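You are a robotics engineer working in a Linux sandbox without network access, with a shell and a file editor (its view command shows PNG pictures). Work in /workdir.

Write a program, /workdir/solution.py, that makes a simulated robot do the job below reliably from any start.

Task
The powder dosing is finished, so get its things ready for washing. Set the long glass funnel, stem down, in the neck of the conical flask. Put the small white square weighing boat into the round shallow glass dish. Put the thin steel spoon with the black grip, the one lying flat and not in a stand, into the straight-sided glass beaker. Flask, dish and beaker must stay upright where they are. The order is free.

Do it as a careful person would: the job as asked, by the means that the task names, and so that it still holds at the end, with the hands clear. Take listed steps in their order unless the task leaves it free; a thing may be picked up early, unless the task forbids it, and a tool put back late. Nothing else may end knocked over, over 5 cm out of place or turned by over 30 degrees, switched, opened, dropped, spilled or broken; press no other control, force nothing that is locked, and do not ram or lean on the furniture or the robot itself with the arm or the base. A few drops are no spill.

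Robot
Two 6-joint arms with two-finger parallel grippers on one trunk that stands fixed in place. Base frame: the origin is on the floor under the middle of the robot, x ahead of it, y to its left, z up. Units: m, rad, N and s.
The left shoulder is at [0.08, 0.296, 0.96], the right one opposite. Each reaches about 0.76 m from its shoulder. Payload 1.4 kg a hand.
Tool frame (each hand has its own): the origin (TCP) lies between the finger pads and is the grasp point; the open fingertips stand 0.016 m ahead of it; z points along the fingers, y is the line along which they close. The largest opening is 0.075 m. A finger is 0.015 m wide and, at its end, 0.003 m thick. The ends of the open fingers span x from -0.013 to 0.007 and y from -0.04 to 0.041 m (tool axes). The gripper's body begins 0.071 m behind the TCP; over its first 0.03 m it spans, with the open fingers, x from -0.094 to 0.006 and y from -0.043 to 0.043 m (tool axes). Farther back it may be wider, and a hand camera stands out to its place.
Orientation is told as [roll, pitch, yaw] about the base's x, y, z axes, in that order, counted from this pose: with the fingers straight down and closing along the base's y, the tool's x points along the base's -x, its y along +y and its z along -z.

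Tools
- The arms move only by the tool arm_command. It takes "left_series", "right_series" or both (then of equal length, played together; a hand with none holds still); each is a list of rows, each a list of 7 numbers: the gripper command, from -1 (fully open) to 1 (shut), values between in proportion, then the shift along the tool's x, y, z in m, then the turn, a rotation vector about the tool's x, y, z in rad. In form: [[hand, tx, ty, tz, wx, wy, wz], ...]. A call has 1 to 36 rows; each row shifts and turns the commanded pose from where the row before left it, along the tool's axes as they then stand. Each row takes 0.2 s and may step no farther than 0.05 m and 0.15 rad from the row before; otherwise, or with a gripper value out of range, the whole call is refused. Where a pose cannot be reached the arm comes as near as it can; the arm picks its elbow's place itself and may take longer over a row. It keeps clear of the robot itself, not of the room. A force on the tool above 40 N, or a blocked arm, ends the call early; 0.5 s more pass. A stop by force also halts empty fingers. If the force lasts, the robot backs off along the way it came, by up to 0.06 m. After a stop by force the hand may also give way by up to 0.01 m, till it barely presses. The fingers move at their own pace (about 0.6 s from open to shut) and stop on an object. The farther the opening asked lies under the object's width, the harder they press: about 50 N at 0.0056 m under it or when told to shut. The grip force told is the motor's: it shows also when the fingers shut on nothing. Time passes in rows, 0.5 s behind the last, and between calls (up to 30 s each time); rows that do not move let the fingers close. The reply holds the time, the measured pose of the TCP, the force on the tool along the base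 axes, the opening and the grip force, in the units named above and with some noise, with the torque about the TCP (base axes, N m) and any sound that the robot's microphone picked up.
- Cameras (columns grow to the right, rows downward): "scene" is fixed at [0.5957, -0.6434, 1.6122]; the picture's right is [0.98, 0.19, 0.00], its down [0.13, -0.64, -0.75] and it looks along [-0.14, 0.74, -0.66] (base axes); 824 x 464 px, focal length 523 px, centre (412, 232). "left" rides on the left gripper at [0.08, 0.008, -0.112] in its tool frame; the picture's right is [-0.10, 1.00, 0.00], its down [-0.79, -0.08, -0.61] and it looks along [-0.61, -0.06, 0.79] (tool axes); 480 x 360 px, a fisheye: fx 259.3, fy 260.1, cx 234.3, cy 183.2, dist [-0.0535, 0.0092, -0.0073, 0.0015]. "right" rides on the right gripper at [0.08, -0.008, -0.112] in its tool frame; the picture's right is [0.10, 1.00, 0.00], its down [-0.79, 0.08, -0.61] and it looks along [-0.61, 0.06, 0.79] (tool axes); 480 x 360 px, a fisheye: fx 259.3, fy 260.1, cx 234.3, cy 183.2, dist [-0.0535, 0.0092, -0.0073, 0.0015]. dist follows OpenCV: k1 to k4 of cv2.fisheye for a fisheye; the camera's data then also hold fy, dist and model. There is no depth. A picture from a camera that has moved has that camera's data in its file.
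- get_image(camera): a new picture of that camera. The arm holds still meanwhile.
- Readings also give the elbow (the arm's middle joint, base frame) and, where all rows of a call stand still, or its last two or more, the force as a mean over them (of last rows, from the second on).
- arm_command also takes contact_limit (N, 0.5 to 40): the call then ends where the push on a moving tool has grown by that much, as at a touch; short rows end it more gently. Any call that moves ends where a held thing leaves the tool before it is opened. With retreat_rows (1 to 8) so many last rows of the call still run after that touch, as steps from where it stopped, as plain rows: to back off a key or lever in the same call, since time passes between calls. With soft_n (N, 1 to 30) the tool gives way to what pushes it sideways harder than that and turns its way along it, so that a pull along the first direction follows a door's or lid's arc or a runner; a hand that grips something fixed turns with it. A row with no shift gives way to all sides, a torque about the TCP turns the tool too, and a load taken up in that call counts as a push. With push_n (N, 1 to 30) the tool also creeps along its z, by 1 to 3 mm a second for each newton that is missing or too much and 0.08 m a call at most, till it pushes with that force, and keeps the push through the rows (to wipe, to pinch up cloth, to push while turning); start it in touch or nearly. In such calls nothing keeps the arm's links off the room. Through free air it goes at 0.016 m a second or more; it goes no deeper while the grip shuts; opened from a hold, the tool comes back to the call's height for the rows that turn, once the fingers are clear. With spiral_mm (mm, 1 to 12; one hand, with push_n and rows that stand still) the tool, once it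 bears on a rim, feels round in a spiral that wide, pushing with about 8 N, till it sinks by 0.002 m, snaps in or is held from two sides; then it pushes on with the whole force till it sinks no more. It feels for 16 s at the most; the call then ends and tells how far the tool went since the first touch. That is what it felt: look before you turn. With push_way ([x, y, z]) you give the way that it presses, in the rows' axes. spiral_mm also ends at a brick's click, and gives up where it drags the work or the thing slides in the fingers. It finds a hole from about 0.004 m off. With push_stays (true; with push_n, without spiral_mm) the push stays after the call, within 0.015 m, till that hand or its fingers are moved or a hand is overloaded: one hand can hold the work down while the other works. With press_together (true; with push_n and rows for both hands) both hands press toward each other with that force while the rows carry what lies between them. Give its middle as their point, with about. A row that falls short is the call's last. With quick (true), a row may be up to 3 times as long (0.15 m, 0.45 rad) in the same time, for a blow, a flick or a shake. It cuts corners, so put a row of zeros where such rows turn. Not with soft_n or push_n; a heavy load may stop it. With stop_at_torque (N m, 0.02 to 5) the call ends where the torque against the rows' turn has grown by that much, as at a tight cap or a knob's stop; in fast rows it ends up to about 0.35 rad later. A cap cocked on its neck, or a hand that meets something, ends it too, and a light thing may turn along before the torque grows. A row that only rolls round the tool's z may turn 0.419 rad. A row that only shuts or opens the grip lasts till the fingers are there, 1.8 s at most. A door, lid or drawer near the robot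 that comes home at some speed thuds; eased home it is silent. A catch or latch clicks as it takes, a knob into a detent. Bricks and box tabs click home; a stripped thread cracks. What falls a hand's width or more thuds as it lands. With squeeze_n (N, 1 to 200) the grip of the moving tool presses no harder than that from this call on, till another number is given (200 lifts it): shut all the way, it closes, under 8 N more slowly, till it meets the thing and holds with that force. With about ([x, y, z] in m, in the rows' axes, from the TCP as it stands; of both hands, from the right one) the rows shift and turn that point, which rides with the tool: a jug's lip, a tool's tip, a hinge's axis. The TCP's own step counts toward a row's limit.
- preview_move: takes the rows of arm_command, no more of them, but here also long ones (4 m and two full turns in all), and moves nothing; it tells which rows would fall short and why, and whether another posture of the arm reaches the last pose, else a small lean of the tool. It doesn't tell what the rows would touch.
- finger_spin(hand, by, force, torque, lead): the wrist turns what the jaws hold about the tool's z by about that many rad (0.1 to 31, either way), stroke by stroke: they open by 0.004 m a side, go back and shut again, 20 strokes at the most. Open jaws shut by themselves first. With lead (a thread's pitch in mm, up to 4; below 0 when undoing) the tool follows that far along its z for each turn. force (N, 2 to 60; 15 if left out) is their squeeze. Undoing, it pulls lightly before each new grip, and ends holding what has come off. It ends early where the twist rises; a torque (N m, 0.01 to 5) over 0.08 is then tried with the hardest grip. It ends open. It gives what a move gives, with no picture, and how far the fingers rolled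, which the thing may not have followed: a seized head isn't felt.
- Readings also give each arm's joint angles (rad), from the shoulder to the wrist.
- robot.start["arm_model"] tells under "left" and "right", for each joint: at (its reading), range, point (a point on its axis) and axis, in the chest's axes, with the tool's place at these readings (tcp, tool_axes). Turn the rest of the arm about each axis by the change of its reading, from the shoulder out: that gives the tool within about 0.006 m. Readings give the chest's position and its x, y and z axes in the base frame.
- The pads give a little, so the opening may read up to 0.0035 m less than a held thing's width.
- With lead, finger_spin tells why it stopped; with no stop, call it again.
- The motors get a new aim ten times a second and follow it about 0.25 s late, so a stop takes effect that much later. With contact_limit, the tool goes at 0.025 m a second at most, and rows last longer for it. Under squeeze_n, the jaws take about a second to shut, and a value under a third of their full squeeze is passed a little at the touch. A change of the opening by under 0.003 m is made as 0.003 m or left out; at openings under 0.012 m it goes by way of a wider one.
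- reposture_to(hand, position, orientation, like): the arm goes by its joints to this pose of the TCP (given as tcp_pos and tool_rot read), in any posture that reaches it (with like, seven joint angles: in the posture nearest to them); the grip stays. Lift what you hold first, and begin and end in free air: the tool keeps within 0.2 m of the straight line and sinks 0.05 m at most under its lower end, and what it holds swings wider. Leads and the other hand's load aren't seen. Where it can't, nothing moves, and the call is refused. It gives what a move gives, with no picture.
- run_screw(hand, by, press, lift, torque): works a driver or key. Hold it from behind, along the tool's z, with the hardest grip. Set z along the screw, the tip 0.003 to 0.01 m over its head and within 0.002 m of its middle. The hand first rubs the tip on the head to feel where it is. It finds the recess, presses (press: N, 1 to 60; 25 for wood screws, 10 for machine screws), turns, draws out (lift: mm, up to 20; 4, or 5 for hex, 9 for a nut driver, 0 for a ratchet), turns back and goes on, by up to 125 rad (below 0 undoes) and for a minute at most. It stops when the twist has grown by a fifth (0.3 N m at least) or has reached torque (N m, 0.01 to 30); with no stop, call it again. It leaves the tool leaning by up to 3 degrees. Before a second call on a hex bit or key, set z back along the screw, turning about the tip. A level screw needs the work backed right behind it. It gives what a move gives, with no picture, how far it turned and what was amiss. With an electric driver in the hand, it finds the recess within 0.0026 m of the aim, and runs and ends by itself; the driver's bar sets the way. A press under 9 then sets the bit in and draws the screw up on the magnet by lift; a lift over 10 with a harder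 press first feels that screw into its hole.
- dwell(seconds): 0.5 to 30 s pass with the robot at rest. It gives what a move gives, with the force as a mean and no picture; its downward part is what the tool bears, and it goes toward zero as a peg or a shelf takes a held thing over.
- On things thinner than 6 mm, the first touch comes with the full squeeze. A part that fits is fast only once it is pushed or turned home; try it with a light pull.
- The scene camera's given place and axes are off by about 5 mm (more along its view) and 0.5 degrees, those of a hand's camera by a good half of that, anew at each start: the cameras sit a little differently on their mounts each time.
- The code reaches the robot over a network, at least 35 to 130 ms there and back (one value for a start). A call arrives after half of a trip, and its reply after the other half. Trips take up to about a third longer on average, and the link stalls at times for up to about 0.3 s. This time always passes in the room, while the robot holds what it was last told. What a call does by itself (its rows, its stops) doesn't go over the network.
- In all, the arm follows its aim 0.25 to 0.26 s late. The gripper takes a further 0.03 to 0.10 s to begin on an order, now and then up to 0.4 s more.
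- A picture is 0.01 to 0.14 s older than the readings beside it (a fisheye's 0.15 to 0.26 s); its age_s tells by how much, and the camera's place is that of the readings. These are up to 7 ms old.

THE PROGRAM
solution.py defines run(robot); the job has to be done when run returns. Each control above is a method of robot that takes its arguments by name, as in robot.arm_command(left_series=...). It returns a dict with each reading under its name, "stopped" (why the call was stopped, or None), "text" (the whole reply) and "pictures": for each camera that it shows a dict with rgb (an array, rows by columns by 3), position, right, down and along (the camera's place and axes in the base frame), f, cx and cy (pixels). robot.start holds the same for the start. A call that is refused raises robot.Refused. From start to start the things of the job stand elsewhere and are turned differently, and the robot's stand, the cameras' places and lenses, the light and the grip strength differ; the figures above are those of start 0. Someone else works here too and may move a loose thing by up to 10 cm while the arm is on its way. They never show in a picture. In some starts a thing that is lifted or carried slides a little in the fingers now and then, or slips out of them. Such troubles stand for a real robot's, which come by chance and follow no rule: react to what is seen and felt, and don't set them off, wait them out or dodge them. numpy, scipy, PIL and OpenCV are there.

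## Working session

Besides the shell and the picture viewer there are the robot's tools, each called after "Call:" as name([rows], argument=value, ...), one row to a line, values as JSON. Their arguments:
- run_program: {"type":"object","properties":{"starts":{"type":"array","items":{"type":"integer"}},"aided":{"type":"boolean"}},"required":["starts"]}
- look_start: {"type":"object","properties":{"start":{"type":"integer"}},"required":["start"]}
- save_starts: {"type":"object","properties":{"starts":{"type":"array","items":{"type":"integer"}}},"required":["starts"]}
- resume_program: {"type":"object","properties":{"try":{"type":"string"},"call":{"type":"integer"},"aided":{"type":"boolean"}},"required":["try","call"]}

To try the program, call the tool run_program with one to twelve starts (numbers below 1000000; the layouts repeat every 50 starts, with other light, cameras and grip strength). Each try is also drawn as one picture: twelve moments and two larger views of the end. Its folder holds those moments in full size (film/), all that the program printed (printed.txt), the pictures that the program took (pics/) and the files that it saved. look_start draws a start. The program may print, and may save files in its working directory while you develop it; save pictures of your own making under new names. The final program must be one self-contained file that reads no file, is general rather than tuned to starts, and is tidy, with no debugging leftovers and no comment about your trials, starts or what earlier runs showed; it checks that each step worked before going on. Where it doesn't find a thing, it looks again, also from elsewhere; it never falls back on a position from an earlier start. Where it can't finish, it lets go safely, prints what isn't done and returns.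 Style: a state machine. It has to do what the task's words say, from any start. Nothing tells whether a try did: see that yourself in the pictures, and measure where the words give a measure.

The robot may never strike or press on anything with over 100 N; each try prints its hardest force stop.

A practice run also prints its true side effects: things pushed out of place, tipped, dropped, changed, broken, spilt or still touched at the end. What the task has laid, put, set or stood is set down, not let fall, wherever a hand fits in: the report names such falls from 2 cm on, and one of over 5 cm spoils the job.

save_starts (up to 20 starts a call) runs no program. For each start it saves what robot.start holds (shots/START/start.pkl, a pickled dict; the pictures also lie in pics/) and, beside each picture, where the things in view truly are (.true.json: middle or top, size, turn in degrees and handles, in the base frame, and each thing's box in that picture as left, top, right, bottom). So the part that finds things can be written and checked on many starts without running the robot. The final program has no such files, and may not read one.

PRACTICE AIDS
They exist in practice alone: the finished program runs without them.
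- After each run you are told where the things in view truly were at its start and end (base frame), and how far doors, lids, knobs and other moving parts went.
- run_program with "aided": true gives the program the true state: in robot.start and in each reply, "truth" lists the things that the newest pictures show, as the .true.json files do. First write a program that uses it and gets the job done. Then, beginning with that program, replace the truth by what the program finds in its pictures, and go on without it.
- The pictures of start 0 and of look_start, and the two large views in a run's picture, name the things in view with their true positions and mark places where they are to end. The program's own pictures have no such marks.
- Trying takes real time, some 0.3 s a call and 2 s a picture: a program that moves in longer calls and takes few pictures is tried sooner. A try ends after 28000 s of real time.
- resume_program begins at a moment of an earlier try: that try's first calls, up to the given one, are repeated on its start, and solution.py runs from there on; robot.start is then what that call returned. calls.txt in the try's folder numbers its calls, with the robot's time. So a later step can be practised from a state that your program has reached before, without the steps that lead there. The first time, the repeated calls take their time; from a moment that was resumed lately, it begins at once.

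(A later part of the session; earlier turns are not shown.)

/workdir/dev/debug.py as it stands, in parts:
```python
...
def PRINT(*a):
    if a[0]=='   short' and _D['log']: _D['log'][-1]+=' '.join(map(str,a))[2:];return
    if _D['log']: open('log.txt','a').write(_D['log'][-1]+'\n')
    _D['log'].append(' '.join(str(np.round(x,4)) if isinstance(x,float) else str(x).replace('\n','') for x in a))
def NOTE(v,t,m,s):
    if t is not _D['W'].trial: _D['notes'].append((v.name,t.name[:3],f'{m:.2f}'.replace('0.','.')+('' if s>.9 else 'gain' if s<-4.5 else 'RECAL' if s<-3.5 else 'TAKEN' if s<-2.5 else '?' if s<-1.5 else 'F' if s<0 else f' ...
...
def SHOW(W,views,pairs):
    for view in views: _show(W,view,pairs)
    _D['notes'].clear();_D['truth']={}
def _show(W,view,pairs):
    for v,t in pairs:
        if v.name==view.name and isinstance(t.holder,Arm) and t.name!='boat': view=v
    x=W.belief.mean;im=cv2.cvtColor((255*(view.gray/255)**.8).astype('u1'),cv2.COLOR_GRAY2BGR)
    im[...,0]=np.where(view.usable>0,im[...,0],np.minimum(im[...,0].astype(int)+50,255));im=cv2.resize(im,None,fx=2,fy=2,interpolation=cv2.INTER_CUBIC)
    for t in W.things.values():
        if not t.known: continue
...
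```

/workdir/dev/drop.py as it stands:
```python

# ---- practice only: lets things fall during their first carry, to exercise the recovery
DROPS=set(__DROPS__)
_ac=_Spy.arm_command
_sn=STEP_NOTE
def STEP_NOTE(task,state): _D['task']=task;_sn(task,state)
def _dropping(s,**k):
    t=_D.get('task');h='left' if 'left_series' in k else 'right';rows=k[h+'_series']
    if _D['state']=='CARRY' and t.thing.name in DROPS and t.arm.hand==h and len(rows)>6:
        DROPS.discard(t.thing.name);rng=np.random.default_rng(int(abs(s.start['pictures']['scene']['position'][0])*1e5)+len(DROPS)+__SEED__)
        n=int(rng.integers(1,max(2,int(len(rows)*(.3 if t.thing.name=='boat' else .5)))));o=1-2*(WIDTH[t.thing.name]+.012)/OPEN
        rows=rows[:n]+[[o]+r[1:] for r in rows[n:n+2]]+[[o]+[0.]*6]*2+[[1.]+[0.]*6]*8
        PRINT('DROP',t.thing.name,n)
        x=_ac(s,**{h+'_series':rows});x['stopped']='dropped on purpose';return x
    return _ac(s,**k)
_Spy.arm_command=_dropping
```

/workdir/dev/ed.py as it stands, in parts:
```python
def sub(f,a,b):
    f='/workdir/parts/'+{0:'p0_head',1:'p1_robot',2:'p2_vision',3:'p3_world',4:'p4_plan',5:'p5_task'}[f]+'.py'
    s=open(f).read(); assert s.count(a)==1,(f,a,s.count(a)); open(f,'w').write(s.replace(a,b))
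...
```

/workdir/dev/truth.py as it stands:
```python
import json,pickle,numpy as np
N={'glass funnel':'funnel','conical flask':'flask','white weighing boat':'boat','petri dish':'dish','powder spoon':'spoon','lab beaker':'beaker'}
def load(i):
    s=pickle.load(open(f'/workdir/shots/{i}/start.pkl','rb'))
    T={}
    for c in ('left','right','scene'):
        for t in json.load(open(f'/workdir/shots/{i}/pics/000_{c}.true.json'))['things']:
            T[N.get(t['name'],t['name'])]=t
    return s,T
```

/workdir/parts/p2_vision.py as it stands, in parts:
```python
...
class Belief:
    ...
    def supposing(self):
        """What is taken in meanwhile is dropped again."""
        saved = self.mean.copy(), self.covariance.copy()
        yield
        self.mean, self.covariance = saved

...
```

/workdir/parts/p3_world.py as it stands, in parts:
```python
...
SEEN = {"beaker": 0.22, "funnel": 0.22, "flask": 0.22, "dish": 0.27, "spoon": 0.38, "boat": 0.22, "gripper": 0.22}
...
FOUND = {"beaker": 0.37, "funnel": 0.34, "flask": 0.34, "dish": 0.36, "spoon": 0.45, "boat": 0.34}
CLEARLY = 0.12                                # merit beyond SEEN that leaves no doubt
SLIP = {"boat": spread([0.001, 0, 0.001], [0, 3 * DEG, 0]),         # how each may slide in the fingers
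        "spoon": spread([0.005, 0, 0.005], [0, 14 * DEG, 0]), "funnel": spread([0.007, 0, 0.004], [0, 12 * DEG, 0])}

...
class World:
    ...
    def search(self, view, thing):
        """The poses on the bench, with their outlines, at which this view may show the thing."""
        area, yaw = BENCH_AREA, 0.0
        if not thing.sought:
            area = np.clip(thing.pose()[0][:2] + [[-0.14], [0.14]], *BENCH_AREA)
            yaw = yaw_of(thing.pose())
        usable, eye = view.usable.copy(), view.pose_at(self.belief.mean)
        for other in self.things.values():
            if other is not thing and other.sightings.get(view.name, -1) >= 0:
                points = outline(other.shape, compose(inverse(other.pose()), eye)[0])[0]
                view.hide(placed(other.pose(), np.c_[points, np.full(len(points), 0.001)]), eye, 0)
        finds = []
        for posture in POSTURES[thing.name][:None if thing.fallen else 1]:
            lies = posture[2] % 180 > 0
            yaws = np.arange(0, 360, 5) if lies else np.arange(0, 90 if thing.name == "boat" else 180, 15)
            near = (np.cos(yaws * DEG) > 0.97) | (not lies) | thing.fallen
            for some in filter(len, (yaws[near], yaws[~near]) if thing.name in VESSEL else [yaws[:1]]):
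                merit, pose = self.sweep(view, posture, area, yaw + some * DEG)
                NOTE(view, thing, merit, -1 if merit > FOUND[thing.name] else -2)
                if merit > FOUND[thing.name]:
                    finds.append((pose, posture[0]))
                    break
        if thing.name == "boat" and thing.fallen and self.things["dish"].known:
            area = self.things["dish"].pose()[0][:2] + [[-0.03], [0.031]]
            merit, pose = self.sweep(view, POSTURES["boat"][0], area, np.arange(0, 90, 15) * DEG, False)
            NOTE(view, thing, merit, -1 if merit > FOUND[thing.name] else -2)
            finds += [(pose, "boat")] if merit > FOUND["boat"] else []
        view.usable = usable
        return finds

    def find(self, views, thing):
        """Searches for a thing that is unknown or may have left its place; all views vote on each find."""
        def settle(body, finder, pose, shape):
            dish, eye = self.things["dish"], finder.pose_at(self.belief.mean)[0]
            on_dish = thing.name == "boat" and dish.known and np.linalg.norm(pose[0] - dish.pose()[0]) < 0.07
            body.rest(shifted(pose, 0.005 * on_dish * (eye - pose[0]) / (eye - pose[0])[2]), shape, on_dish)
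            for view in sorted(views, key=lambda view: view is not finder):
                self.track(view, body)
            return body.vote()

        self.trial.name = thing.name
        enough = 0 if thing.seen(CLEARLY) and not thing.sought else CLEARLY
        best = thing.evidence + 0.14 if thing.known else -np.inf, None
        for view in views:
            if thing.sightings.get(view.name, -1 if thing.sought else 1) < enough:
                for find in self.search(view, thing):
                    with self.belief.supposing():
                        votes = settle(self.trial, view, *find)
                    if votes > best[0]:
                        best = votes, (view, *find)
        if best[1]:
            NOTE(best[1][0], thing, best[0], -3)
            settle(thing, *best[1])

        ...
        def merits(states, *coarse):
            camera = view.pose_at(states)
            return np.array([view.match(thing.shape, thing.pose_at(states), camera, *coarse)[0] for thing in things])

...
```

```bash
cd /workdir; cat parts/p5_task.py
```

```text
# ------------------------------------------------------------------------------------ moving

class Driver:
    """Moves the arms to true poses and takes the pictures."""

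    LAG = np.array([0.17, 0.55, 0.4, 0.4, 0.25, 0.25]) * DEG      # how far friction keeps each joint behind its aim

    def __init__(self, robot, world, planner):
        self.robot, self.world, self.planner = robot, world, planner

    def look(self, *cameras):
        return self.world.study({camera: self.robot.get_image(camera=camera)["pictures"][camera] for camera in cameras})

    def send(self, arm, steps, **options):
        rows = [[float(arm.grip), *map(float, step)] for step in steps]
        reply = self.robot.arm_command(**{arm.hand + "_series": rows}, **options)
        for each in self.world.arms.values():
            each.read(reply)
        for thing in self.world.things.values():
            if thing.holder is arm:
                thing.loosen(SLIP[thing.name] * min(len(rows) / 60, 0.5))
        if reply["stopped"]:
            arm.lead = np.zeros(6)
            raise Trouble(f"the {arm.hand} arm stopped: {reply['stopped']}")

    def play(self, arm, path, pace=1.0, rest=2):
        """Runs along a path of joint angles, easing in and out and leading by the joints' lag."""
        def steps_along(joints):
            poses = links(arm.hand, np.array(joints))[3]
            shift, axes = compose(inverse(pick_one(poses, slice(-1))), pick_one(poses, slice(1, None)))
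            return np.hstack([shift, turn_of(axes)])

        effort = np.linalg.norm(steps_along(path).reshape(-1, 2, 3), axis=-1) / [0.028, 0.085]
        progress = np.r_[0, np.cumsum(effort.max(1) + 1e-9)]
        share = np.linspace(0, 1, int(1.3 * progress[-1] / pace) + 2)
        times = (share - 0.6 * np.sin(2 * np.pi * share) / (2 * np.pi)) * progress[-1]
        path = np.stack([np.interp(times, progress, angles) for angles in path.T], -1)
        aims = [path[0] + arm.lead]
        for joints, move in zip(path[1:], np.diff(path, axis=0)):
            arm.lead = np.clip(arm.lead + 1.5 * move, -self.LAG, self.LAG)
            aims.append(joints + arm.lead)
        steps = steps_along(aims + aims[-1:] * rest)
        for part in np.array_split(steps, (len(steps) - 1) // 36 + 1):
            self.send(arm, part)

    def follow(self, arm, path, pace=1.0, rest=2):
        """Plays a path and tells whether the hand got on; if it is held up, it stops pushing."""
        self.play(arm, path, pace, rest)
        start, here, goal = links(arm.hand, np.array([path[0], arm.joints, path[-1]]))[3][0]
        short, come = np.linalg.norm([goal - here, here - start], axis=1)
        held_up = short > 0.03 or short > 0.007 and come < 0.2 * short
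        PRINT("   short", round(1000 * short), round(1000 * come), "HELD" * int(held_up))
        if held_up:
            self.play(arm, np.linspace(path[-1], arm.joints, 5), pace)
        if held_up and short > 0.016:
            raise Trouble(f"the {arm.hand} arm is held up")
        return not held_up

    def join(self, arm, path):
        """The path, eased so that it begins where the arm is."""
        return path + np.linspace(1, 0, len(path))[:, None] * (arm.joints - path[0])

    def travel(self, arm, pose, pace=1.0):
        """Goes to a pose by any free path."""
        joints, room = arm.solve(pose)
        if room < -0.003:
            raise Trouble(f"the {arm.hand} arm does not reach")
        path = self.planner.route(arm, joints)
        halt = max(np.flatnonzero(path[:, 2] > 0.8), default=0)
        if halt > 3 and joints[2] < 0.7:              # an elbow that overshoots its straight position stays locked
            self.follow(arm, path[:halt + 1], pace)
            path = self.join(arm, path[halt:])
        self.follow(arm, path, pace)

    def glide(self, arm, pose, pace=0.4):
        """Goes straight to a pose near by; tells whether the hand got on."""
        poses = twisted(arm.pose(), np.linspace(0, 1, 9)[:, None] * twist_between(arm.pose(), pose))
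        return self.follow(arm, self.join(arm, np.clip(arm.solve(poses)[0], JOINT_LOW, JOINT_HIGH)), pace, 3)

    def miss(self, arm, pose, point):
        """How far a point that rides with the tool is from where this pose would put it."""
        return apply(arm.pose()[1] - pose[1], point) + arm.pose()[0] - pose[0]

    def settle(self, arm, pose, point=np.zeros(3), within=0.0015):
        """Glides to a pose, and again while a point that rides with the tool is not there and nothing is in the way."""
        for _ in range(3):
            askew = np.linalg.norm(twist_between(arm.pose(), pose)[3:])
            there = np.linalg.norm(self.miss(arm, pose, point) / within) <= 1 and askew <= 1.5 * DEG
            if there or not self.glide(arm, pose):
                return

    def open_to(self, arm, opening):
        arm.grip = 1 - 2 * opening / OPEN
        self.send(arm, np.zeros((2, 6)))

    def shut(self, arm, force):
        arm.grip = 1.0
        self.send(arm, np.zeros((8, 6)), squeeze_n=force)

    def park(self, arm):
        """Takes an empty hand out of the way and opens it."""
        pose = np.array([0.3, 0.3 * SIDE[arm.hand], 1.12]), tool_axes(0.0, 35 * DEG)
        if np.linalg.norm(arm.pose()[0] - pose[0]) > 0.04:
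            self.travel(arm, pose)
        if arm.grip > -1:
            self.open_to(arm, OPEN)


# ----------------------------------------------------------------------------- state machine

SQUEEZE = {"boat": 3, "spoon": 25, "funnel": 25}
# How far from its vessel's middle, and how high, the lower end of each thing may be when it is in.
INSIDE = {"boat": (0.0155, 0.013), "spoon": (0.04, 0.035), "funnel": (0.05, 0.018)}
VIEWPOINTS = ((0.40, 0.30, 1.09, 0, 25), (0.46, 0.15, 1.11, -20, 30), (0.46, 0.05, 1.11, -30, 38),
              (0.36, 0.38, 1.08, 15, 20), (0.34, 0.12, 1.07, -25, 15))        # x, y, z, yaw, tilt of the left hand
GRASPS, SETBACKS, CARRIES = 10, 14, 5                         # the most for each thing; for each grasp


class State(enum.Enum):
    RAISE = "lift the hands over the bench"
    SURVEY = "find all things"
    CHOOSE = "pick the next thing, the hand and the grip"
    PREPARE = "set the other hand to watch the vessel"
    APPROACH = "bring the hand over the thing"
    GRASP = "take hold of the thing"
    LIFT = "lift the thing"
    CARRY = "bring the thing over its vessel"
    ALIGN = "line the thing up with the vessel's mouth"
    LOWER = "lower the thing in"
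    RELEASE = "let go and draw back"
    CHECK = "see that the thing is in"
    NUDGE = "draw the boat off the dish's rim"
    LAY_DOWN = "lay the thing on the bench for a new grip"
    RECOVER = "get clear after a step that failed"
    FINISH = "check the whole job"
    DONE = "nothing more to do"


class Task:
    """Each state has a method of the same name that returns the next state or raises Trouble."""

    def __init__(self, robot):
        self.robot, self.world = robot, World(robot)
        self.planner = Planner(self.world)
        self.driver = Driver(robot, self.world, self.planner)
        self.done, self.failures = set(), []
        self.grasps, self.setbacks, self.carries = collections.Counter(), collections.Counter(), 0
        self.thing = self.vessel = self.arm = self.helper = None      # the work in hand
        self.part = self.grip = self.way = None                       # its plan; with no way, it is only laid anew
        self.posted, self.posts = False, []                           # whether the helper watches; from where it did

    def run(self):
        state = State.RAISE
        while state is not State.DONE:
            try:
                STEP_NOTE(self, state)
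                state = getattr(self, "do_" + state.name.lower())()
            except (Trouble, self.robot.Refused, np.linalg.LinAlgError) as trouble:
                print(f"Could not {state.value}: {trouble}")
                PRINT("TROUBLE", trouble)
                self.failures.append(state)
                self.setbacks[self.thing] += 1
                state = State.RECOVER if self.setbacks[self.thing] < SETBACKS + 6 else State.DONE
        for name, vessel in VESSEL.items():
            print(f"The {name} is in the {vessel}." if name in self.done else
                  f"NOT DONE: the {name} has not been seen in the {vessel}.")

    # What the states share.

    def watch(self, thing, *cameras):
        """Looks till the thing shows at rest, or has twice not shown."""
        unseen = 0
        for _ in range(10):
            before = thing.pose()
            self.driver.look(*cameras)
            unseen += not thing.seen()
            if unseen == 2 or thing.seen() and not differs(before, thing.pose(), 0.005, 4 * DEG):
                return

    def cameras(self):
        """The cameras that face the vessel, the best first."""
        return [self.helper.hand] * self.posted + ["scene", self.arm.hand]

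    def holding(self):
        return self.arm.grip == 1 and self.arm.opening > 0.6 * WIDTH[self.part]

    def check_hold(self):
        if not self.holding():
            raise Trouble(f"the {self.thing.name} has left the fingers")

    def grasp_pose(self):
        return compose(self.thing.pose(), self.grip)

    def lowered(self, depth):
        grip = inverse(self.thing.seat()) if self.thing.holder is self.arm else self.grip
        return lowering(self.thing.name, grip, self.vessel.pose()[0], self.way, depth)

    def low_end(self):
        """The held thing's lower end, in the tool frame."""
        return compose(self.thing.seat(), (-LOW_END[self.thing.name] * UP, np.eye(3)))[0]

    def is_in(self, thing):
        """Whether the newest pictures show a thing standing with its lower end down in its vessel."""
        vessel = self.world.things[VESSEL[thing.name]]
        if not (thing.seen() and vessel.known):
            return False
        end = compose(thing.pose(), (-LOW_END[thing.name] * UP, np.eye(3)))[0] - vessel.pose()[0]
        radius, height = INSIDE[thing.name]
        return thing.pose()[1][2, 2] > 0.65 and end[2] < height and np.hypot(*end[:2]) < radius

    def post_helper(self, farthest, *poses):
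        """Brings the free hand to where it sees the vessel's mouth from the side, clear of the
        working hand's way through these poses and into the vessel."""
        arm, last = self.arm, self.lowered(1)
        stops = [arm.solve(pose)[0] for pose in (*poses, self.lowered(0), last, withdrawn(self.thing.name, last))]
        postures = np.vstack([arm.joints] + [np.linspace(a, b, 3) for a, b in itertools.pairwise(stops)])
        mouth = self.vessel.pose()[0] + (PROFILES[self.vessel.name][-1].imag + 0.02) * UP
        swept = np.vstack(arm.balls(postures, OPEN))
        pose = self.planner.lookout(self.helper, mouth, last[1][:, 1], swept, self.posts, farthest)
        if pose is not None:
            self.posts.append(pose[0])
            self.driver.travel(self.helper, pose)
            self.posted = True

    def park_helper(self):
        self.posted = False
        self.driver.park(self.helper)

    def park_both(self):
        self.posted = False
        stuck = self.failures.count(State.RECOVER) % 2 == 1           # then the other arm may be in the way
        for arm in sorted(self.world.arms.values(), key=lambda arm: (arm is self.arm) != stuck):
            self.driver.park(arm)

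    # The states.

    def do_raise(self):
        pictures = self.robot.start["pictures"]
        self.world.study({"scene": pictures["scene"]})
        for arm in self.world.arms.values():
            self.world.calibrate_mount(arm, pictures[arm.hand])
            position = arm.pose()[0]
            if position[2] < 1.0:
                self.driver.glide(arm, shifted(arm.pose(), (1.0 - position[2]) * UP), 1.0)
            high = [(np.array([0.3, 0.3 * SIDE[arm.hand], z]), tool_axes(0.0, tilt * DEG))
                    for z, tilt in ((1.05, 15), (1.12, 35))]
            self.driver.follow(arm, np.vstack([np.linspace(a, b, 8) for a, b in itertools.pairwise(
                [arm.joints] + [arm.solve(pose)[0] for pose in high])]))
        return State.SURVEY

    def do_survey(self):
        things = self.world.things.values()
        self.driver.look("scene", *SIDE)
        for (x, y, z, yaw, tilt), arm in itertools.product(VIEWPOINTS, self.world.arms.values()):
            if not any(thing.sought for thing in things):
                break
            side = SIDE[arm.hand]
            pose = np.array([x, y * side, z]), tool_axes(yaw * side * DEG, tilt * DEG)
            self.driver.park(self.planner.other(arm))
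            if self.planner.margin(arm, pose, OPEN) > 0.01:
                self.driver.travel(arm, pose)
                self.driver.look(arm.hand, "scene")
        for thing in things:
            thing.sought = not thing.known
        return State.CHOOSE

    def do_choose(self):
        self.done.update(name for name in VESSEL if self.is_in(self.world.things[name]))
        self.park_both()
        for name in VESSEL:
            thing, vessel = self.world.things[name], self.world.things[VESSEL[name]]
            located = thing.known and vessel.known and (thing.holder is None or thing.seen())
            if name in self.done or not located or self.grasps[thing] >= GRASPS or self.setbacks[thing] >= SETBACKS:
                continue
            (margin, arm, self.grip, self.way), self.part = self.planner.taking(name, thing.pose()), name
            PRINT(name, margin, arm and arm.hand)
            if margin < ENOUGH and thing.fallen and name in STEM:
                other = self.planner.relaying(thing)
                PRINT("relay", other[0], other[2] and other[2][0], other[2] and compose(thing.pose(), other[2])[1][:, 2])
                if other[0] > margin + ENOUGH:
                    (margin, arm, self.grip), self.part, self.way = other, STEM[name], None
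            if name == "boat" and not differs(thing.pose(), vessel.pose(), 0.06 if margin > ENOUGH else 0.09, np.pi):
                (margin, arm, self.grip), self.part, self.way = self.planner.nudging(thing, vessel), None, None
            if margin > -ENOUGH:
                self.grasps[thing] += 1
                self.thing, self.vessel, self.arm, self.helper = thing, vessel, arm, self.planner.other(arm)
                return State.APPROACH if self.way is None else State.PREPARE
        left = [name for name in VESSEL if name not in self.done]
        if left and self.failures.count(State.CHOOSE) < 2:
            for name in left:
                self.world.things[name].question()
                self.world.things[VESSEL[name]].question()
            raise Trouble(f"no way to take the {left[0]} as things show")
        return State.FINISH

    def do_prepare(self):
        self.carries, self.posts = 0, []
        scene, = self.driver.look("scene")
        self.thing.backdrop = scene.gray, scene.usable
        if self.thing.name != "boat":
            self.post_helper(0.45, above(self.grasp_pose(), 0.09), self.grasp_pose())
            self.driver.look(self.helper.hand)
        return State.APPROACH

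    def do_approach(self):
        arm, thing = self.arm, self.thing
        wide, planned = WIDE[self.part], self.grasp_pose()
        thing.witnesses.discard(arm.hand)
        for height in (0.09, 0.035):
            pose = above(self.grasp_pose(), height)
            if height > 0.05 and self.planner.margin(arm, pose, wide) < 0.01:
                continue
            if height < 0.05 or self.planner.margin(arm, pose, OPEN) < 0.015:
                self.driver.open_to(arm, wide)
            self.driver.travel(arm, pose)
            self.watch(thing, "scene", arm.hand)
            if not thing.seen():
                thing.lose()
                raise Trouble(f"the {thing.name} is not there")
            if differs(planned, self.grasp_pose(), 0.025, 10 * DEG):
                return State.CHOOSE
        if arm.hand not in thing.witnesses and self.setbacks[thing] < 4:
            thing.question()
            raise Trouble(f"the {thing.name} does not show under the hand")
        return State.GRASP if self.part else State.NUDGE

    def do_grasp(self):
        arm, thing = self.arm, self.thing
        if self.planner.grasping(arm, thing.name, self.part, self.grasp_pose()) < -2 * ENOUGH:
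            return State.CHOOSE
        for share in (0.5, 0.1):
            planned = self.grasp_pose()
            self.driver.glide(arm, twisted(planned, share * twist_between(planned, above(planned))))
            self.watch(thing, arm.hand)
            if not thing.seen():
                self.driver.look("scene", arm.hand)
            if thing.missed() or differs(planned, self.grasp_pose(), 0.01, 8 * DEG):
                raise Trouble(f"the {thing.name} is not between the fingers")
        self.driver.settle(arm, self.grasp_pose(), FINGERTIP)
        self.driver.shut(arm, SQUEEZE[thing.name])
        if not self.holding() or arm.opening > WIDTH[self.part] + 0.003:
            raise Trouble(f"the fingers did not close on the {thing.name} as planned")
        thing.attach(arm, squared(self.part, compose(inverse(arm.pose()), thing.pose())),
                     spread([0.002, 0.0008, 0.002], np.array([1.5, 2, 1.5]) * DEG))
        return State.LIFT

    def do_lift(self):
        self.driver.glide(self.arm, above(self.arm.pose(), 0.02))
        self.check_hold()
        return State.CARRY

    def do_carry(self):
        arm, name, grip = self.arm, self.thing.name, inverse(self.thing.seat())
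        self.carries += 1
        if self.way is None or self.carries > CARRIES or self.setbacks[self.thing] >= SETBACKS:
            return State.LAY_DOWN
        worth, margin, self.way = self.planner.placing(arm, name, grip)
        if self.posted and self.planner.placing(arm, name, grip, NOBODY)[0] > worth + ENOUGH:
            self.park_helper()
            _, margin, self.way = self.planner.placing(arm, name, grip)
        PRINT(margin, self.way)
        if margin < -ENOUGH:
            return State.LAY_DOWN
        pose = shifted(self.lowered(0), 0.025 * UP)
        if name == "boat" or arm.solve(pose)[1] < 0.003:
            pose = shifted(self.lowered(0), 0.01 * UP)
        self.driver.travel(arm, pose, 0.8)
        return State.ALIGN

    def do_align(self):
        arm, thing, vessel = self.arm, self.thing, self.vessel
        planned = self.lowered(0)
        if not self.posted and (thing.name != "boat" or self.carries > 1):
            self.post_helper(0.6)
        for _ in range(5):
            self.check_hold()
            self.watch(vessel, *self.cameras())
            for each in [vessel] + [thing] * (thing.name != "boat"):
                if each.missed() or not each.seen() and self.carries < 3:       # out of all sight, it goes by the grip
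                    raise Trouble(f"the {each.name} does not show")
            if arm.solve(self.lowered(0))[1] < 0.005:
                self.way = self.planner.placing(arm, thing.name, inverse(thing.seat()))[2]
            aim = self.lowered(0)
            if differs(planned, aim, 0.03, 8 * DEG):
                return State.CARRY
            off = self.driver.miss(arm, aim, self.low_end())
            if np.hypot(*off[:2]) < 0.004 and abs(off[2]) < 0.015 and not differs(aim, arm.pose(), 0.02, 3 * DEG):
                return State.LOWER
            self.driver.settle(arm, aim, self.low_end(), np.array([0.002, 0.002, 0.006]))
        raise Trouble(f"the {thing.name} does not come to rest over the {vessel.name}")

    def do_lower(self):
        arm, name = self.arm, self.thing.name
        for depth in {"boat": (0.75,), "spoon": (0.4, 0.85), "funnel": (0.2, 0.55, 0.9)}[name]:
            self.driver.glide(arm, self.lowered(depth))
            self.check_hold()
            planned = self.vessel.pose()
            self.driver.look(self.helper.hand if self.posted else arm.hand)
            if differs(planned, self.vessel.pose(), 0.008, np.pi):
                raise Trouble(f"the {self.vessel.name} has moved")
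        self.driver.settle(arm, self.lowered(1), self.low_end(), np.array([0.002, 0.002, 0.003]))
        return State.RELEASE

    def do_release(self):
        arm, thing, name = self.arm, self.thing, self.thing.name
        seat = compose(inverse(self.vessel.pose()), compose(self.lowered(1), thing.seat()))
        if name == "funnel":
            thing.attach(self.vessel, ((FUNNEL_STEM + 0.004) * UP, np.eye(3)),
                         spread([0.006, 0.006, 0.003], [4 * DEG, 4 * DEG, 0]))
        elif name == "spoon":
            thing.attach(self.vessel, shifted(seat, -0.004 * UP), spread([0.005, 0.005, 0.003], 12 * DEG), -0.05)
        else:
            thing.attach(self.vessel, (np.r_[seat[0][:2], 0.004], spin(2, yaw_of(seat))),
                         spread([0.005, 0.005, 0.001], [0, 0, 6 * DEG]))
        for opening in (0.013, 0.017, 0.021, 0.025, 0.029) if name == "funnel" else ():
            self.driver.open_to(arm, opening)              # the cone sinks between the fingers step by step
        self.driver.open_to(arm, LOOSE[name])
        self.driver.glide(arm, withdrawn(name, arm.pose()))
        return State.CHECK

    def do_check(self):
        thing = self.thing
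        self.driver.look(*self.cameras())
        if not self.is_in(thing):
            self.park_both()
            thing.loosen(2 * thing.doubt)
            self.driver.look("scene", *SIDE)
        PRINT(thing.sightings, thing.seat()[0])
        if not self.is_in(thing):
            thing.sought = thing.fallen = True
            if thing.name == "boat":
                thing.lose()
            raise Trouble(f"the {thing.name} does not show in the {self.vessel.name}")
        return State.CHOOSE

    def do_nudge(self):
        arm = self.arm
        start, end = nudge(self.thing, self.vessel, self.grasp_pose()[1])
        self.driver.settle(arm, start, FINGERTIP)
        self.driver.glide(arm, end, 0.15)
        self.thing.lose()
        self.driver.glide(arm, above(arm.pose(), 0.06))
        self.driver.open_to(arm, OPEN)
        return State.SURVEY

    def do_lay_down(self):
        arm, thing = self.arm, self.thing
        self.park_helper()
        self.driver.look("scene", self.helper.hand)
        for swing in np.array([0, 20, -20, 40, -40, 60, -60]) * DEG:      # the bench turns a drooping thing back
            grip = compose(inverse(thing.seat()), (np.zeros(3), spin(1, swing)))
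            _, margin, pose = self.planner.laying(arm, thing.name, self.part, grip)
            PRINT(swing, margin, pose[0], pose[1][:, 2])
            if margin > -ENOUGH - 0.002 * self.failures.count(State.LAY_DOWN):
                break
        else:
            raise Trouble(f"no free place for the {thing.name}")
        self.driver.travel(arm, above(pose, 0.035 + 0.12 * abs(np.sin(swing))), 0.8)
        self.driver.settle(arm, pose, FINGERTIP, 0.003)
        self.driver.open_to(arm, WIDE[self.part])
        thing.lose()
        thing.fallen = True
        self.driver.glide(arm, above(arm.pose(), 0.06))
        return State.SURVEY

    def do_recover(self):
        arm, thing, failed = self.arm, self.thing, self.failures[-1]
        if failed in (State.RECOVER, State.LAY_DOWN):                 # what seems to be in the way may be elsewhere
            self.driver.look("scene", *SIDE)
        if self.failures[-3:] == [State.RECOVER] * 3:
            low = min(self.world.arms.values(), key=lambda each: each.pose()[0][2])
            self.driver.glide(low, above(low.pose(), 0.03))
        if arm is not None and thing.holder is arm:
            self.driver.shut(arm, SQUEEZE[thing.name])
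            if self.holding():
                if failed is State.LOWER:
                    self.driver.glide(arm, shifted(arm.pose(), (self.lowered(0)[0][2] - arm.pose()[0][2]) * UP))
                self.park_helper()
                return State.CARRY
            if failed in (State.ALIGN, State.LOWER):
                return State.RELEASE
            thing.lose()
        if failed in (State.GRASP, State.LIFT, State.CARRY, State.NUDGE, State.LAY_DOWN):
            thing.fallen = True
            self.driver.open_to(arm, WIDE[self.part])
            if arm.pose()[0][2] < BENCH + 0.08:
                self.driver.glide(arm, above(arm.pose()))
        self.park_both()
        return State.SURVEY

    def do_finish(self):
        self.park_both()
        self.driver.look("scene", *SIDE)
        placed_things = [self.world.things[name] for name in sorted(self.done)]
        for thing in placed_things:
            thing.sought = thing.missed()
        if any(thing.sought for thing in placed_things):
            self.driver.look("scene", *SIDE)
        for thing in placed_things:
            if thing.seen() and not self.is_in(thing):
                self.done.remove(thing.name)
                raise Trouble(f"the {thing.name} is no longer in the {VESSEL[thing.name]}")
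        self.done.update(name for name in VESSEL if self.is_in(self.world.things[name]))
        return State.DONE


def run(robot):
    Task(robot).run()


def PRINT(*a): pass
def STEP_NOTE(*a): pass
```

```bash
cd /workdir/dev; cat t56.py; cat t57.py; cat t47.py; cat ed.py; cat build.sh; ls /workdir /workdir/tries* 2>/dev/null | head -60
```

```text
import sys,numpy as np,glob,lib,cv2
cv2.setNumThreads(1)
from truth import load
G={};exec(''.join(open(f).read() for f in sorted(glob.glob(f'/workdir/parts/p*.py'))),G)
for i in map(int,sys.argv[1:]):
    start,T=load(i)
    W=G['World'](type('r',(),{'start':start}));W.study({'scene':start['pictures']['scene']});out=[]
    for n,t in W.things.items():
        if not t.known: out.append(f'{n} MISSING');continue
        e=np.linalg.norm(t.pose()[0]-lib.true_pose(n,T[n])[0])
        if e>.03: out.append(f'{n} FALSE {t.pose()[0][:2].round(2)} ev {t.evidence:.2f}')
        elif n in('spoon','funnel') and t.pose()[1][:,2]@lib.true_pose(n,T[n])[1][:,2]<.97: out.append(f'{n} TURNED ev {t.evidence:.2f}')
    mounts=[]
    for a in W.arms.values():
        W.calibrate_mount(a,start['pictures'][a.hand])
        if not W.belief.mean[a.mount_slots].any(): out.append(a.hand+' NOMOUNT')
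    print(i,out,flush=True)
import sys,numpy as np,glob,lib,cv2
cv2.setNumThreads(1)
from truth import load
G={};exec(''.join(open(f).read() for f in sorted(glob.glob(f'/workdir/parts/p*.py'))),G);globals().update({k:v for k,v in G.items() if not k.startswith('__')})
for i in map(int,sys.argv[1:]):
    start,T=load(i)
    W=World(type('r',(),{'start':start}));v,=W.study({'scene':start['pictures']['scene']});row=[]
    for n in NAMES:
        t=W.trial;t.name=n;t.rest(lib.true_pose(n,T[n]),n)
        m,sh,st=W.best_fit(v,t)
        if st is None: row.append(f'{n} 0 0 0');continue
        d=v.doubt(n,t.pose_at(st),v.pose_at(st))
        row.append(f'{n} {m:.2f} {sh:.2f} {float(d):.2f}')
    print(i,*row,flush=True)
"""open-loop perception on recorded runs: t35.py RUN [last call]; things are lost/fallen or put in vessels by the log's states"""
import sys,os,re,glob,pickle,cv2,numpy as np,time
name=sys.argv[1];upto=int(sys.argv[2]) if len(sys.argv)>2 else 10**6;verbose=len(sys.argv)>3
d=sorted(glob.glob(f'/workdir/runs/{name}'))[-1];start,rep=pickle.load(open(d+'/log.pkl','rb'))
os.makedirs('/tmp/ol/'+name,exist_ok=True);os.chdir('/tmp/ol/'+name)
G={};exec(compile(open('/workdir/solution.py').read(),'sol','exec'),G);globals().update({k:v for k,v in G.items() if not k.startswith('__')})
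states={}
for l in open(d+'/log.txt'):
    if l.startswith('=='): states.setdefault(int(l.split()[-1]),[]).append(l.split()[1])
class R: pass
R.start=start;W=World(R);t0=time.time();L={}
def report(i):
    while _D['log']:
        l=_D['log'].pop(0)
        if verbose and i>=int(sys.argv[3]) or 'RECAL' in l or 'TAKEN' in l and i>3: print('  ',l[:230])
    E={n:t.pose()[0]-_true_pose(n,L[n])[0] for n,t in W.things.items() if t.known and n in L and t.holder is None}
    m=np.median(list(E.values()),0);bad={n:(1000*(e-m)[:2]).round() for n,e in E.items() if np.hypot(*(e-m)[:2])>.006}
    if bad: print(i,_D['state'],'OFF',bad,{n:round(np.degrees(np.arccos(t.pose()[1][2,2]))) for n,t in W.things.items() if n in bad})
W.study({'scene':start['pictures']['scene']})
for a in W.arms.values(): W.calibrate_mount(a,start['pictures'][a.hand])
pics={};held=None
def boat(i):
    t,v=W.things['boat'],W.things['dish'];lg=[l for l in _D['log'] if 'boa' in l];_D['log'].clear()
    if verbose and i>=int(sys.argv[3]): print(*[l[:200] for l in lg],sep='\n')
    if t.known and 'boat' in L and np.hypot(*np.subtract(L['boat']['centre'],L['dish']['centre'])[:2])<.08:
        e=compose(t.pose(),(.005*UP,np.eye(3)))[0]-v.pose()[0]
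        print(name,i,_D['state'],t.shape[:2],{k[0]:round(float(v),2) for k,v in t.sightings.items()},(1000*e).round(),(1000*(np.array(L['boat']['centre'])-L['dish']['centre']+[0,0,.007])).round(),'tilt',round(np.degrees(np.arccos(t.pose()[1][2,2]))),L['boat']['tilt'],flush=True)

for i,(k,a,x) in enumerate(rep[:upto]+[('end',0,0)]):
    if pics and (k!='get_image' or a['camera'] in pics or i in states): W.study(pics);pics={};boat(i)
    for s in states.get(i,[]):
        _D['state']=s
        if s=='LIFT':
            arm=min(W.arms.values(),key=lambda a:a.pose()[0][2]);held=min((W.things[n] for n in VESSEL if W.things[n].known),key=lambda t:np.linalg.norm(t.pose()[0]-arm.pose()[0]));held.lose();held.sought=False
        if s=='RECOVER' and held: held.sought=held.fallen=True;held=None
        if s=='CHECK' and held: held.sought=held.fallen=True;held=None
    if k=='arm_command':
        for arm in W.arms.values(): arm.read(x)
    elif k=='get_image':
        p=x['pictures'][a['camera']];p['rgb']=cv2.imdecode(p['rgb'],1);pics[a['camera']]=p;L.update({_TN.get(t['name']):t for t in x.get('truth',[])})
print(name,'done',round(time.time()-t0))
def sub(f,a,b):
    f='/workdir/parts/'+{0:'p0_head',1:'p1_robot',2:'p2_vision',3:'p3_world',4:'p4_plan',5:'p5_task'}[f]+'.py'
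    s=open(f).read(); assert s.count(a)==1,(f,a,s.count(a)); open(f,'w').write(s.replace(a,b))
def between(f,a,b,new):
    f='/workdir/parts/'+{0:'p0_head',1:'p1_robot',2:'p2_vision',3:'p3_world',4:'p4_plan',5:'p5_task'}[f]+'.py'
    s=open(f).read(); assert s.count(a)==1,(f,a,s.count(a)); i=s.index(a);j=s.index(b,i+1); open(f,'w').write(s[:i]+new+s[j:])
#!/bin/bash
# build.sh [final | drop "names" seed]
cd /workdir
if [ "$1" = final ]; then python dev/strip.py; else cat parts/p*.py dev/debug.py > solution.py; fi
if [ "$1" = drop ]; then sed "s/__DROPS__/'$2'.split()/; s/__SEED__/${3:-0}/" dev/drop.py >> solution.py; fi
python -m py_compile solution.py && rm -rf __pycache__
/workdir:
dev
parts
parts_v1
parts_v2
parts_v3
parts_v4
pics
runs
shots
solution.py
start0
```

```bash
cd /workdir/dev; cp -r ../parts ../parts_v5; cat > e_.py <<'EOF'
from ed import *
sub(3,'''        """The poses on the bench, with their outlines, at which this view may show the thing."""''',
 '''        """The poses on the bench at which this view may show the thing, with their outlines and merits."""''')
sub(3,'''                NOTE(view, thing, merit, -1 if merit > FOUND[thing.name] else -2)
                if merit > FOUND[thing.name]:
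                    finds.append((pose, posture[0]))
                    break
''','''                NOTE(view, thing, merit, -1 if merit > FOUND[thing.name] else -2)
                finds.append((pose, posture[0], merit))
                if merit > FOUND[thing.name]:
                    break
''')
sub(3,'''            finds += [(pose, "boat")] if merit > FOUND["boat"] else []
''','''            finds += [(pose, "boat", merit)] if merit > FOUND["boat"] else []
''')
sub(3,'''        """Searches for a thing that is unknown or may have left its place; all views vote on each find."""
''','''        """Searches for a thing that is unknown or may have left its place. All views vote on each find;
        a faint one counts only where two of them show it clearly."""
''')
sub(3,'''        for view in views:
            if thing.sightings.get(view.name, -1 if thing.sought else 1) < enough:
                for find in self.search(view, thing):
                    with self.belief.supposing():
                        votes = settle(self.trial, view, *find)
                    if votes > best[0]:
                        best = votes, (view, *find)
''','''        least = FOUND[thing.name] - FAINT * (thing.sought and len(views) > 1)
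        for view in views:
            if thing.sightings.get(view.name, -1 if thing.sought else 1) >= enough:
                continue
            for pose, shape, merit in self.search(view, thing):
                if merit > least:
                    with self.belief.supposing():
                        votes = settle(self.trial, view, pose, shape)
                    clear = sum(each > CLEARLY for each in self.trial.sightings.values())
                    PRINT("    cand", thing.name, view.name, round(merit, 2), pose[0][:2].round(3), {k[0]: round(float(v), 2) for k, v in self.trial.sightings.items()})
                    if votes > best[0] and (merit > FOUND[thing.name] or clear > 1):
                        best = votes, (view, pose, shape)
''')
sub(3,'''CLEARLY = 0.12                                # merit beyond SEEN that leaves no doubt
''','''CLEARLY = 0.12                                # merit beyond SEEN that leaves no doubt
FAINT = 0.15                                  # how far short of FOUND a find is still worth a vote
''')
EOF
python e_.py && ./build.sh && cat t35.py && ls ../runs | tail -30; cat debug.py; cat strip.py
```

```text
"""open-loop perception on recorded runs: t35.py RUN [last call]; things are lost/fallen or put in vessels by the log's states"""
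import sys,os,re,glob,pickle,cv2,numpy as np,time
name=sys.argv[1];upto=int(sys.argv[2]) if len(sys.argv)>2 else 10**6;verbose=len(sys.argv)>3
d=sorted(glob.glob(f'/workdir/runs/{name}'))[-1];start,rep=pickle.load(open(d+'/log.pkl','rb'))
os.makedirs('/tmp/ol/'+name,exist_ok=True);os.chdir('/tmp/ol/'+name)
G={};exec(compile(open('/workdir/solution.py').read(),'sol','exec'),G);globals().update({k:v for k,v in G.items() if not k.startswith('__')})
states={}
for l in open(d+'/log.txt'):
    if l.startswith('=='): states.setdefault(int(l.split()[-1]),[]).append(l.split()[1])
class R: pass
R.start=start;W=World(R);t0=time.time();L={}
def report(i):
    while _D['log']:
        l=_D['log'].pop(0)
        if verbose and i>=int(sys.argv[3]) or 'RECAL' in l or 'TAKEN' in l and i>3: print('  ',l[:230])
    E={n:t.pose()[0]-_true_pose(n,L[n])[0] for n,t in W.things.items() if t.known and n in L and t.holder is None}
    m=np.median(list(E.values()),0);bad={n:(1000*(e-m)[:2]).round() for n,e in E.items() if np.hypot(*(e-m)[:2])>.006}
    if bad: print(i,_D['state'],'OFF',bad,{n:round(np.degrees(np.arccos(t.pose()[1][2,2]))) for n,t in W.things.items() if n in bad})
W.study({'scene':start['pictures']['scene']})
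for a in W.arms.values(): W.calibrate_mount(a,start['pictures'][a.hand])
pics={};held=None
for i,(k,a,x) in enumerate(rep[:upto]+[('end',0,0)]):
    if pics and (k!='get_image' or a['camera'] in pics or i in states): W.study(pics);pics={};report(i)
    for s in states.get(i,[]):
        _D['state']=s
        if s=='LIFT':
            arm=min(W.arms.values(),key=lambda a:a.pose()[0][2]);held=min((W.things[n] for n in VESSEL if W.things[n].known),key=lambda t:np.linalg.norm(t.pose()[0]-arm.pose()[0]));held.lose();held.sought=False
        if s=='RECOVER' and held: held.sought=held.fallen=True;held=None
        if s=='CHECK': held=None
    if k=='arm_command':
        for arm in W.arms.values(): arm.read(x)
    elif k=='get_image':
        p=x['pictures'][a['camera']];p['rgb']=cv2.imdecode(p['rgb'],1);pics[a['camera']]=p;L.update({_TN.get(t['name']):t for t in x.get('truth',[])})
print(name,'done',round(time.time()-t0))
027_start74
027_start75
027_start76
027_start77
027_start78
027_start79
027_start80
027_start81
027_start82
027_start83
027_start84
028_start102
028_start105
028_start110
028_start85
028_start86
028_start87
028_start88
028_start89
029_start85
034_start101
034_start113
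034_start114
034_start115
034_start126
034_start127
034_start159
034_start162
034_start173
034_start85

# ================= development only =================
import pickle,time
np.set_printoptions(precision=4,suppress=True,linewidth=200)
_TN={'glass funnel':'funnel','conical flask':'flask','white weighing boat':'boat','petri dish':'dish','powder spoon':'spoon','lab beaker':'beaker'}
_D=dict(log=[],replies=[],notes=[],n=0,truth={},ims=[],state='',last={})
def PRINT(*a):
    if a[0]=='   short' and _D['log']: _D['log'][-1]+=' '.join(map(str,a))[2:];return
    if _D['log']: open('log.txt','a').write(_D['log'][-1]+'\n')
    _D['log'].append(' '.join(str(np.round(x,4)) if isinstance(x,float) else str(x).replace('\n','') for x in a))
def NOTE(v,t,m,s):
    if t is not _D['W'].trial: _D['notes'].append((v.name,t.name[:3],f'{m:.2f}'.replace('0.','.')+('' if s>.9 else 'gain' if s<-4.5 else 'RECAL' if s<-3.5 else 'TAKEN' if s<-2.5 else '?' if s<-1.5 else 'F' if s<0 else f'({s:.1f})'.replace('0.','.'))))
_wi=World.__init__
def _w(s,r): _D['W']=s;_wi(s,r)
World.__init__=_w
def STEP_NOTE(task,state): _D['state']=state.name;PRINT('==',state.name,'call',len(_D['replies']))
def _true_pose(name,t):
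    c=np.array(t['centre'])
    if name in('funnel','spoon'):
        R=spin(2,np.radians(t['yaw']+180))@spin(1,np.radians(t['tilt']));return c+R[:,2]*(FUNNEL_STEM-.118 if name=='funnel' else SPOON_LENGTH-.062),R
    return c-UP*t['size'][2]/2,spin(2,np.radians(t['yaw']))
def SHOW(W,views,pairs):
    for view in views: _show(W,view,pairs)
    _D['notes'].clear();_D['truth']={}
def _show(W,view,pairs):
    for v,t in pairs:
        if v.name==view.name and isinstance(t.holder,Arm) and t.name!='boat': view=v
    x=W.belief.mean;im=cv2.cvtColor((255*(view.gray/255)**.8).astype('u1'),cv2.COLOR_GRAY2BGR)
    im[...,0]=np.where(view.usable>0,im[...,0],np.minimum(im[...,0].astype(int)+50,255));im=cv2.resize(im,None,fx=2,fy=2,interpolation=cv2.INTER_CUBIC)
    for t in W.things.values():
        if not t.known: continue
        px,an,la,w,_=view.trace(t.shape,compose(inverse(view.pose_at(x)),t.pose()))
        for p,ww in zip(px,w):
            if ww>0 and abs(p).max()<3000: cv2.circle(im,(int((p[0]+.5)*8-2),int((p[1]+.5)*8-2)),6,(0,0,255) if t.sightings.get(view.name,-1)>=0 else (0,200,200),-1,cv2.LINE_AA,2)
    cv2.putText(im,f"{_D['n']} {_D['state']} {view.name}",(8,30),0,1,(0,160,0),2)
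    cv2.imwrite(f"v{_D['n']:03d}.jpg",im,[1,80])
    e=[];T=_D['truth'];_D['last'].update(T);L=_D['last']
    for n,t in W.things.items():
        if n in VESSEL and n in T and t.known and isinstance(t.holder,Arm) and VESSEL[n] in L:
            tp=_true_pose(n,T[n]);tv=_true_pose(VESSEL[n],L[VESSEL[n]])[0];p=t.pose();v=W.things[VESSEL[n]].pose()[0]
            z=p[1][:,2];tl=np.radians(T[n]['tilt']);z=unit(z*[1,1,0])*np.sin(tl)+UP*np.cos(tl)
            true=np.array(T[n]['centre'])-z*{'funnel':.118,'spoon':.062,'boat':.005}[n]-tv;bel=p[0]-LOW_END[n]*p[1][:,2]-v
            e.append(f"{n[:3]} tip{(true*1000).round(0)} err{((bel-true)*1000).round(0)} tilt {np.degrees(np.arccos(min(1,p[1][2,2]))):.0f}/{T[n]['tilt']}")
    N={}
    for c,n,m in _D['notes']:
        if c==view.name and m not in N.setdefault(n,[]): N[n].append(m)
    PRINT(f"v{_D['n']}",view.name,*(n+' '+','.join(m) for n,m in N.items()),'|',*e);_D['n']+=1
class _Spy:
    def __init__(s,r): s.r,s.start,s.Refused=r,r.start,r.Refused
    def get_image(s,**k):
        x=s.r.get_image(**k);_D['truth'].update({_TN.get(t['name']):t for t in x.get('truth',[])})
        _D['replies'].append(('get_image',k,{a:({c:{f:(cv2.imencode('.png',v)[1] if f=='rgb' else v) for f,v in p.items()} for c,p in b.items()} if a=='pictures' else b) for a,b in x.items()}));return x
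    def reposture_to(s,**k):
        x=s.r.reposture_to(**k);_D['replies'].append(('arm_command',{k['hand']+'_series':[]},x));PRINT('REPOSTURE',x[k['hand']+'_joint angles']);return x
    def arm_command(s,**k):
        x=s.r.arm_command(**k);_D['replies'].append(('arm_command',k,x));h='left' if 'left_series' in k else 'right';rows=np.array(k[h+'_series'])
        extra=[l for l in x['text'].split('\n') if not l.startswith(('t:','left_','right_','chest','left joints','right joints'))]
        PRINT('  ',h[0],len(rows),'d%.1f'%(1000*np.linalg.norm(rows[:,1:4].sum(0))),'t',x['t'],'o',x[h+'_opening'],x[h+'_finger_force'],'z',x[h+'_tcp_pos'][2],*extra);return x
_settle,_glide=Driver.settle,Driver.glide
def _s(self,arm,pose,point=np.zeros(3),*a,**k):
    _settle(self,arm,pose,point,*a,**k);PRINT('   settled',(1000*self.miss(arm,pose,point)).round(1))
def _g(self,arm,pose,*a,**k):
    r=_glide(self,arm,pose,*a,**k);_D['log'][-1]+=' miss '+str((twist_between(pose,arm.pose())*spread(1000,1/DEG)).round(1));return r
Driver.settle,Driver.glide=_s,_g
_run=run
def run(robot):
    t0=time.process_time()
    try: _run(_Spy(robot))
    finally:
        import resource;PRINT('cpu',round(time.process_time()-t0),'MB',resource.getrusage(0).ru_maxrss//1024)
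        open('log.txt','w').write('\n'.join(_D['log'])+'\n');pickle.dump((dict(robot.start),_D['replies']),open('log.pkl','wb'))
import re,glob
s=''.join(open(f).read() for f in sorted(glob.glob('/workdir/parts/p*.py')))
s=re.sub(r'(?m)^\s*(def )?(PRINT|NOTE|SHOW|STEP_NOTE)\(.*\n',lambda m:'\n'*m.group(0)[:len(m.group(0))-len(m.group(0).lstrip())].count('\n'),s)
s=re.sub(r'(?m)^ *SHOWN = pairs\n','',s)
s=re.sub(r'\n+(# -{20,})',r'\n\n\n\1',s)
open('/workdir/solution.py','w').write(s.rstrip()+'\n')
```

```bash
cd /workdir/dev; python t35.py 034_start162 40 0 2>&1 | cut -c1-210 | head -70
```

```text
       cand beaker scene 0.49 [ 0.578 -0.297] {'s': 0.28}
       cand funnel scene 0.53 [0.519 0.011] {'s': 0.31}
       cand flask scene 0.54 [0.7   0.019] {'s': 0.32}
       cand dish scene 0.46 [0.477 0.234] {'s': 0.31}
       cand spoon scene 0.57 [ 0.51  -0.188] {'s': 0.19}
   v0 scene bea .49F,.28TAKEN,.50 fun .53F,.31TAKEN,.53 fla .54F,.32TAKEN,.54 dis .46F,.31TAKEN,.58 spo .57F,.19TAKEN,.57 boa .25? |
       cand boat scene 0.27 [0.577 0.229] {'s': 0.28, 'l': 0.29, 'r': 0.09}
       cand boat left 0.29 [0.578 0.227] {'l': 0.28, 's': 0.28, 'r': 0.09}
   v1 scene bea .50 fun .52 fla .54 dis .58 spo .57 boa .27?,.66TAKEN,.50 |
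   v2 left bea .25(.7),.26(.7) fun .51 fla .46 dis .59 spo .55(.8) boa .29?,.51 |
   v3 right bea .43 fun .43 fla .35(.7) dis .37(.8) spo .50,.49 boa .10?,.31 |
   v4 left fun .51 fla .53(.5) dis .58 boa .51 |
   v5 scene bea .51 fun .52 fla .54 dis .58 spo .57 boa .52 |
   v6 right bea .44 fun .46 fla .49(.5) dis .41(.3) spo .51 boa .37 |
   v7 scene bea .51 fun .46(.3) fla .54 spo .53(.6) |
   v8 right bea .48 fun .46 fla .37 dis .54 spo .55(.7) boa .33,.12? |
   v9 scene bea .51 fun .49(.7) fla .55 dis .58(.3) spo .58 |
   v10 right fun .49(.8) fla .41(.9) dis .56 boa .35 |
   v11 scene bea .49 fun .53 fla .54 dis .52(.4) spo .58 |
   v12 left fun .46(.5) fla .48 dis .60 boa .46 |
   v13 scene bea .50 fun .52 fla .54 dis .59 spo .57 boa .55 |
   v14 right bea .33(.4) fun .41(.7) fla .30 spo .51 |
   v15 scene bea .49 fun .46(.5) fla .54 dis .59(.8) spo .57(.4) boa .47 |
   v16 right bea .44 fun .43(.9) fla .54(.4) dis .49(.3) spo .49 |
   v17 scene bea .48 fun .51 fla .54 dis .54(.4) spo .58 boa .48 |
   v18 scene bea .50 fun .52 fla .54 dis .59 spo .57 boa .48 |
   v19 left bea .49 fla .49(.3) spo .63 |
   v20 scene bea .50 fla .49(.8) spo .57 |
   v21 right bea .40(.8) fun .43(.8) fla .31(.7) spo .53(.8) |
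034_start162 done 16
```

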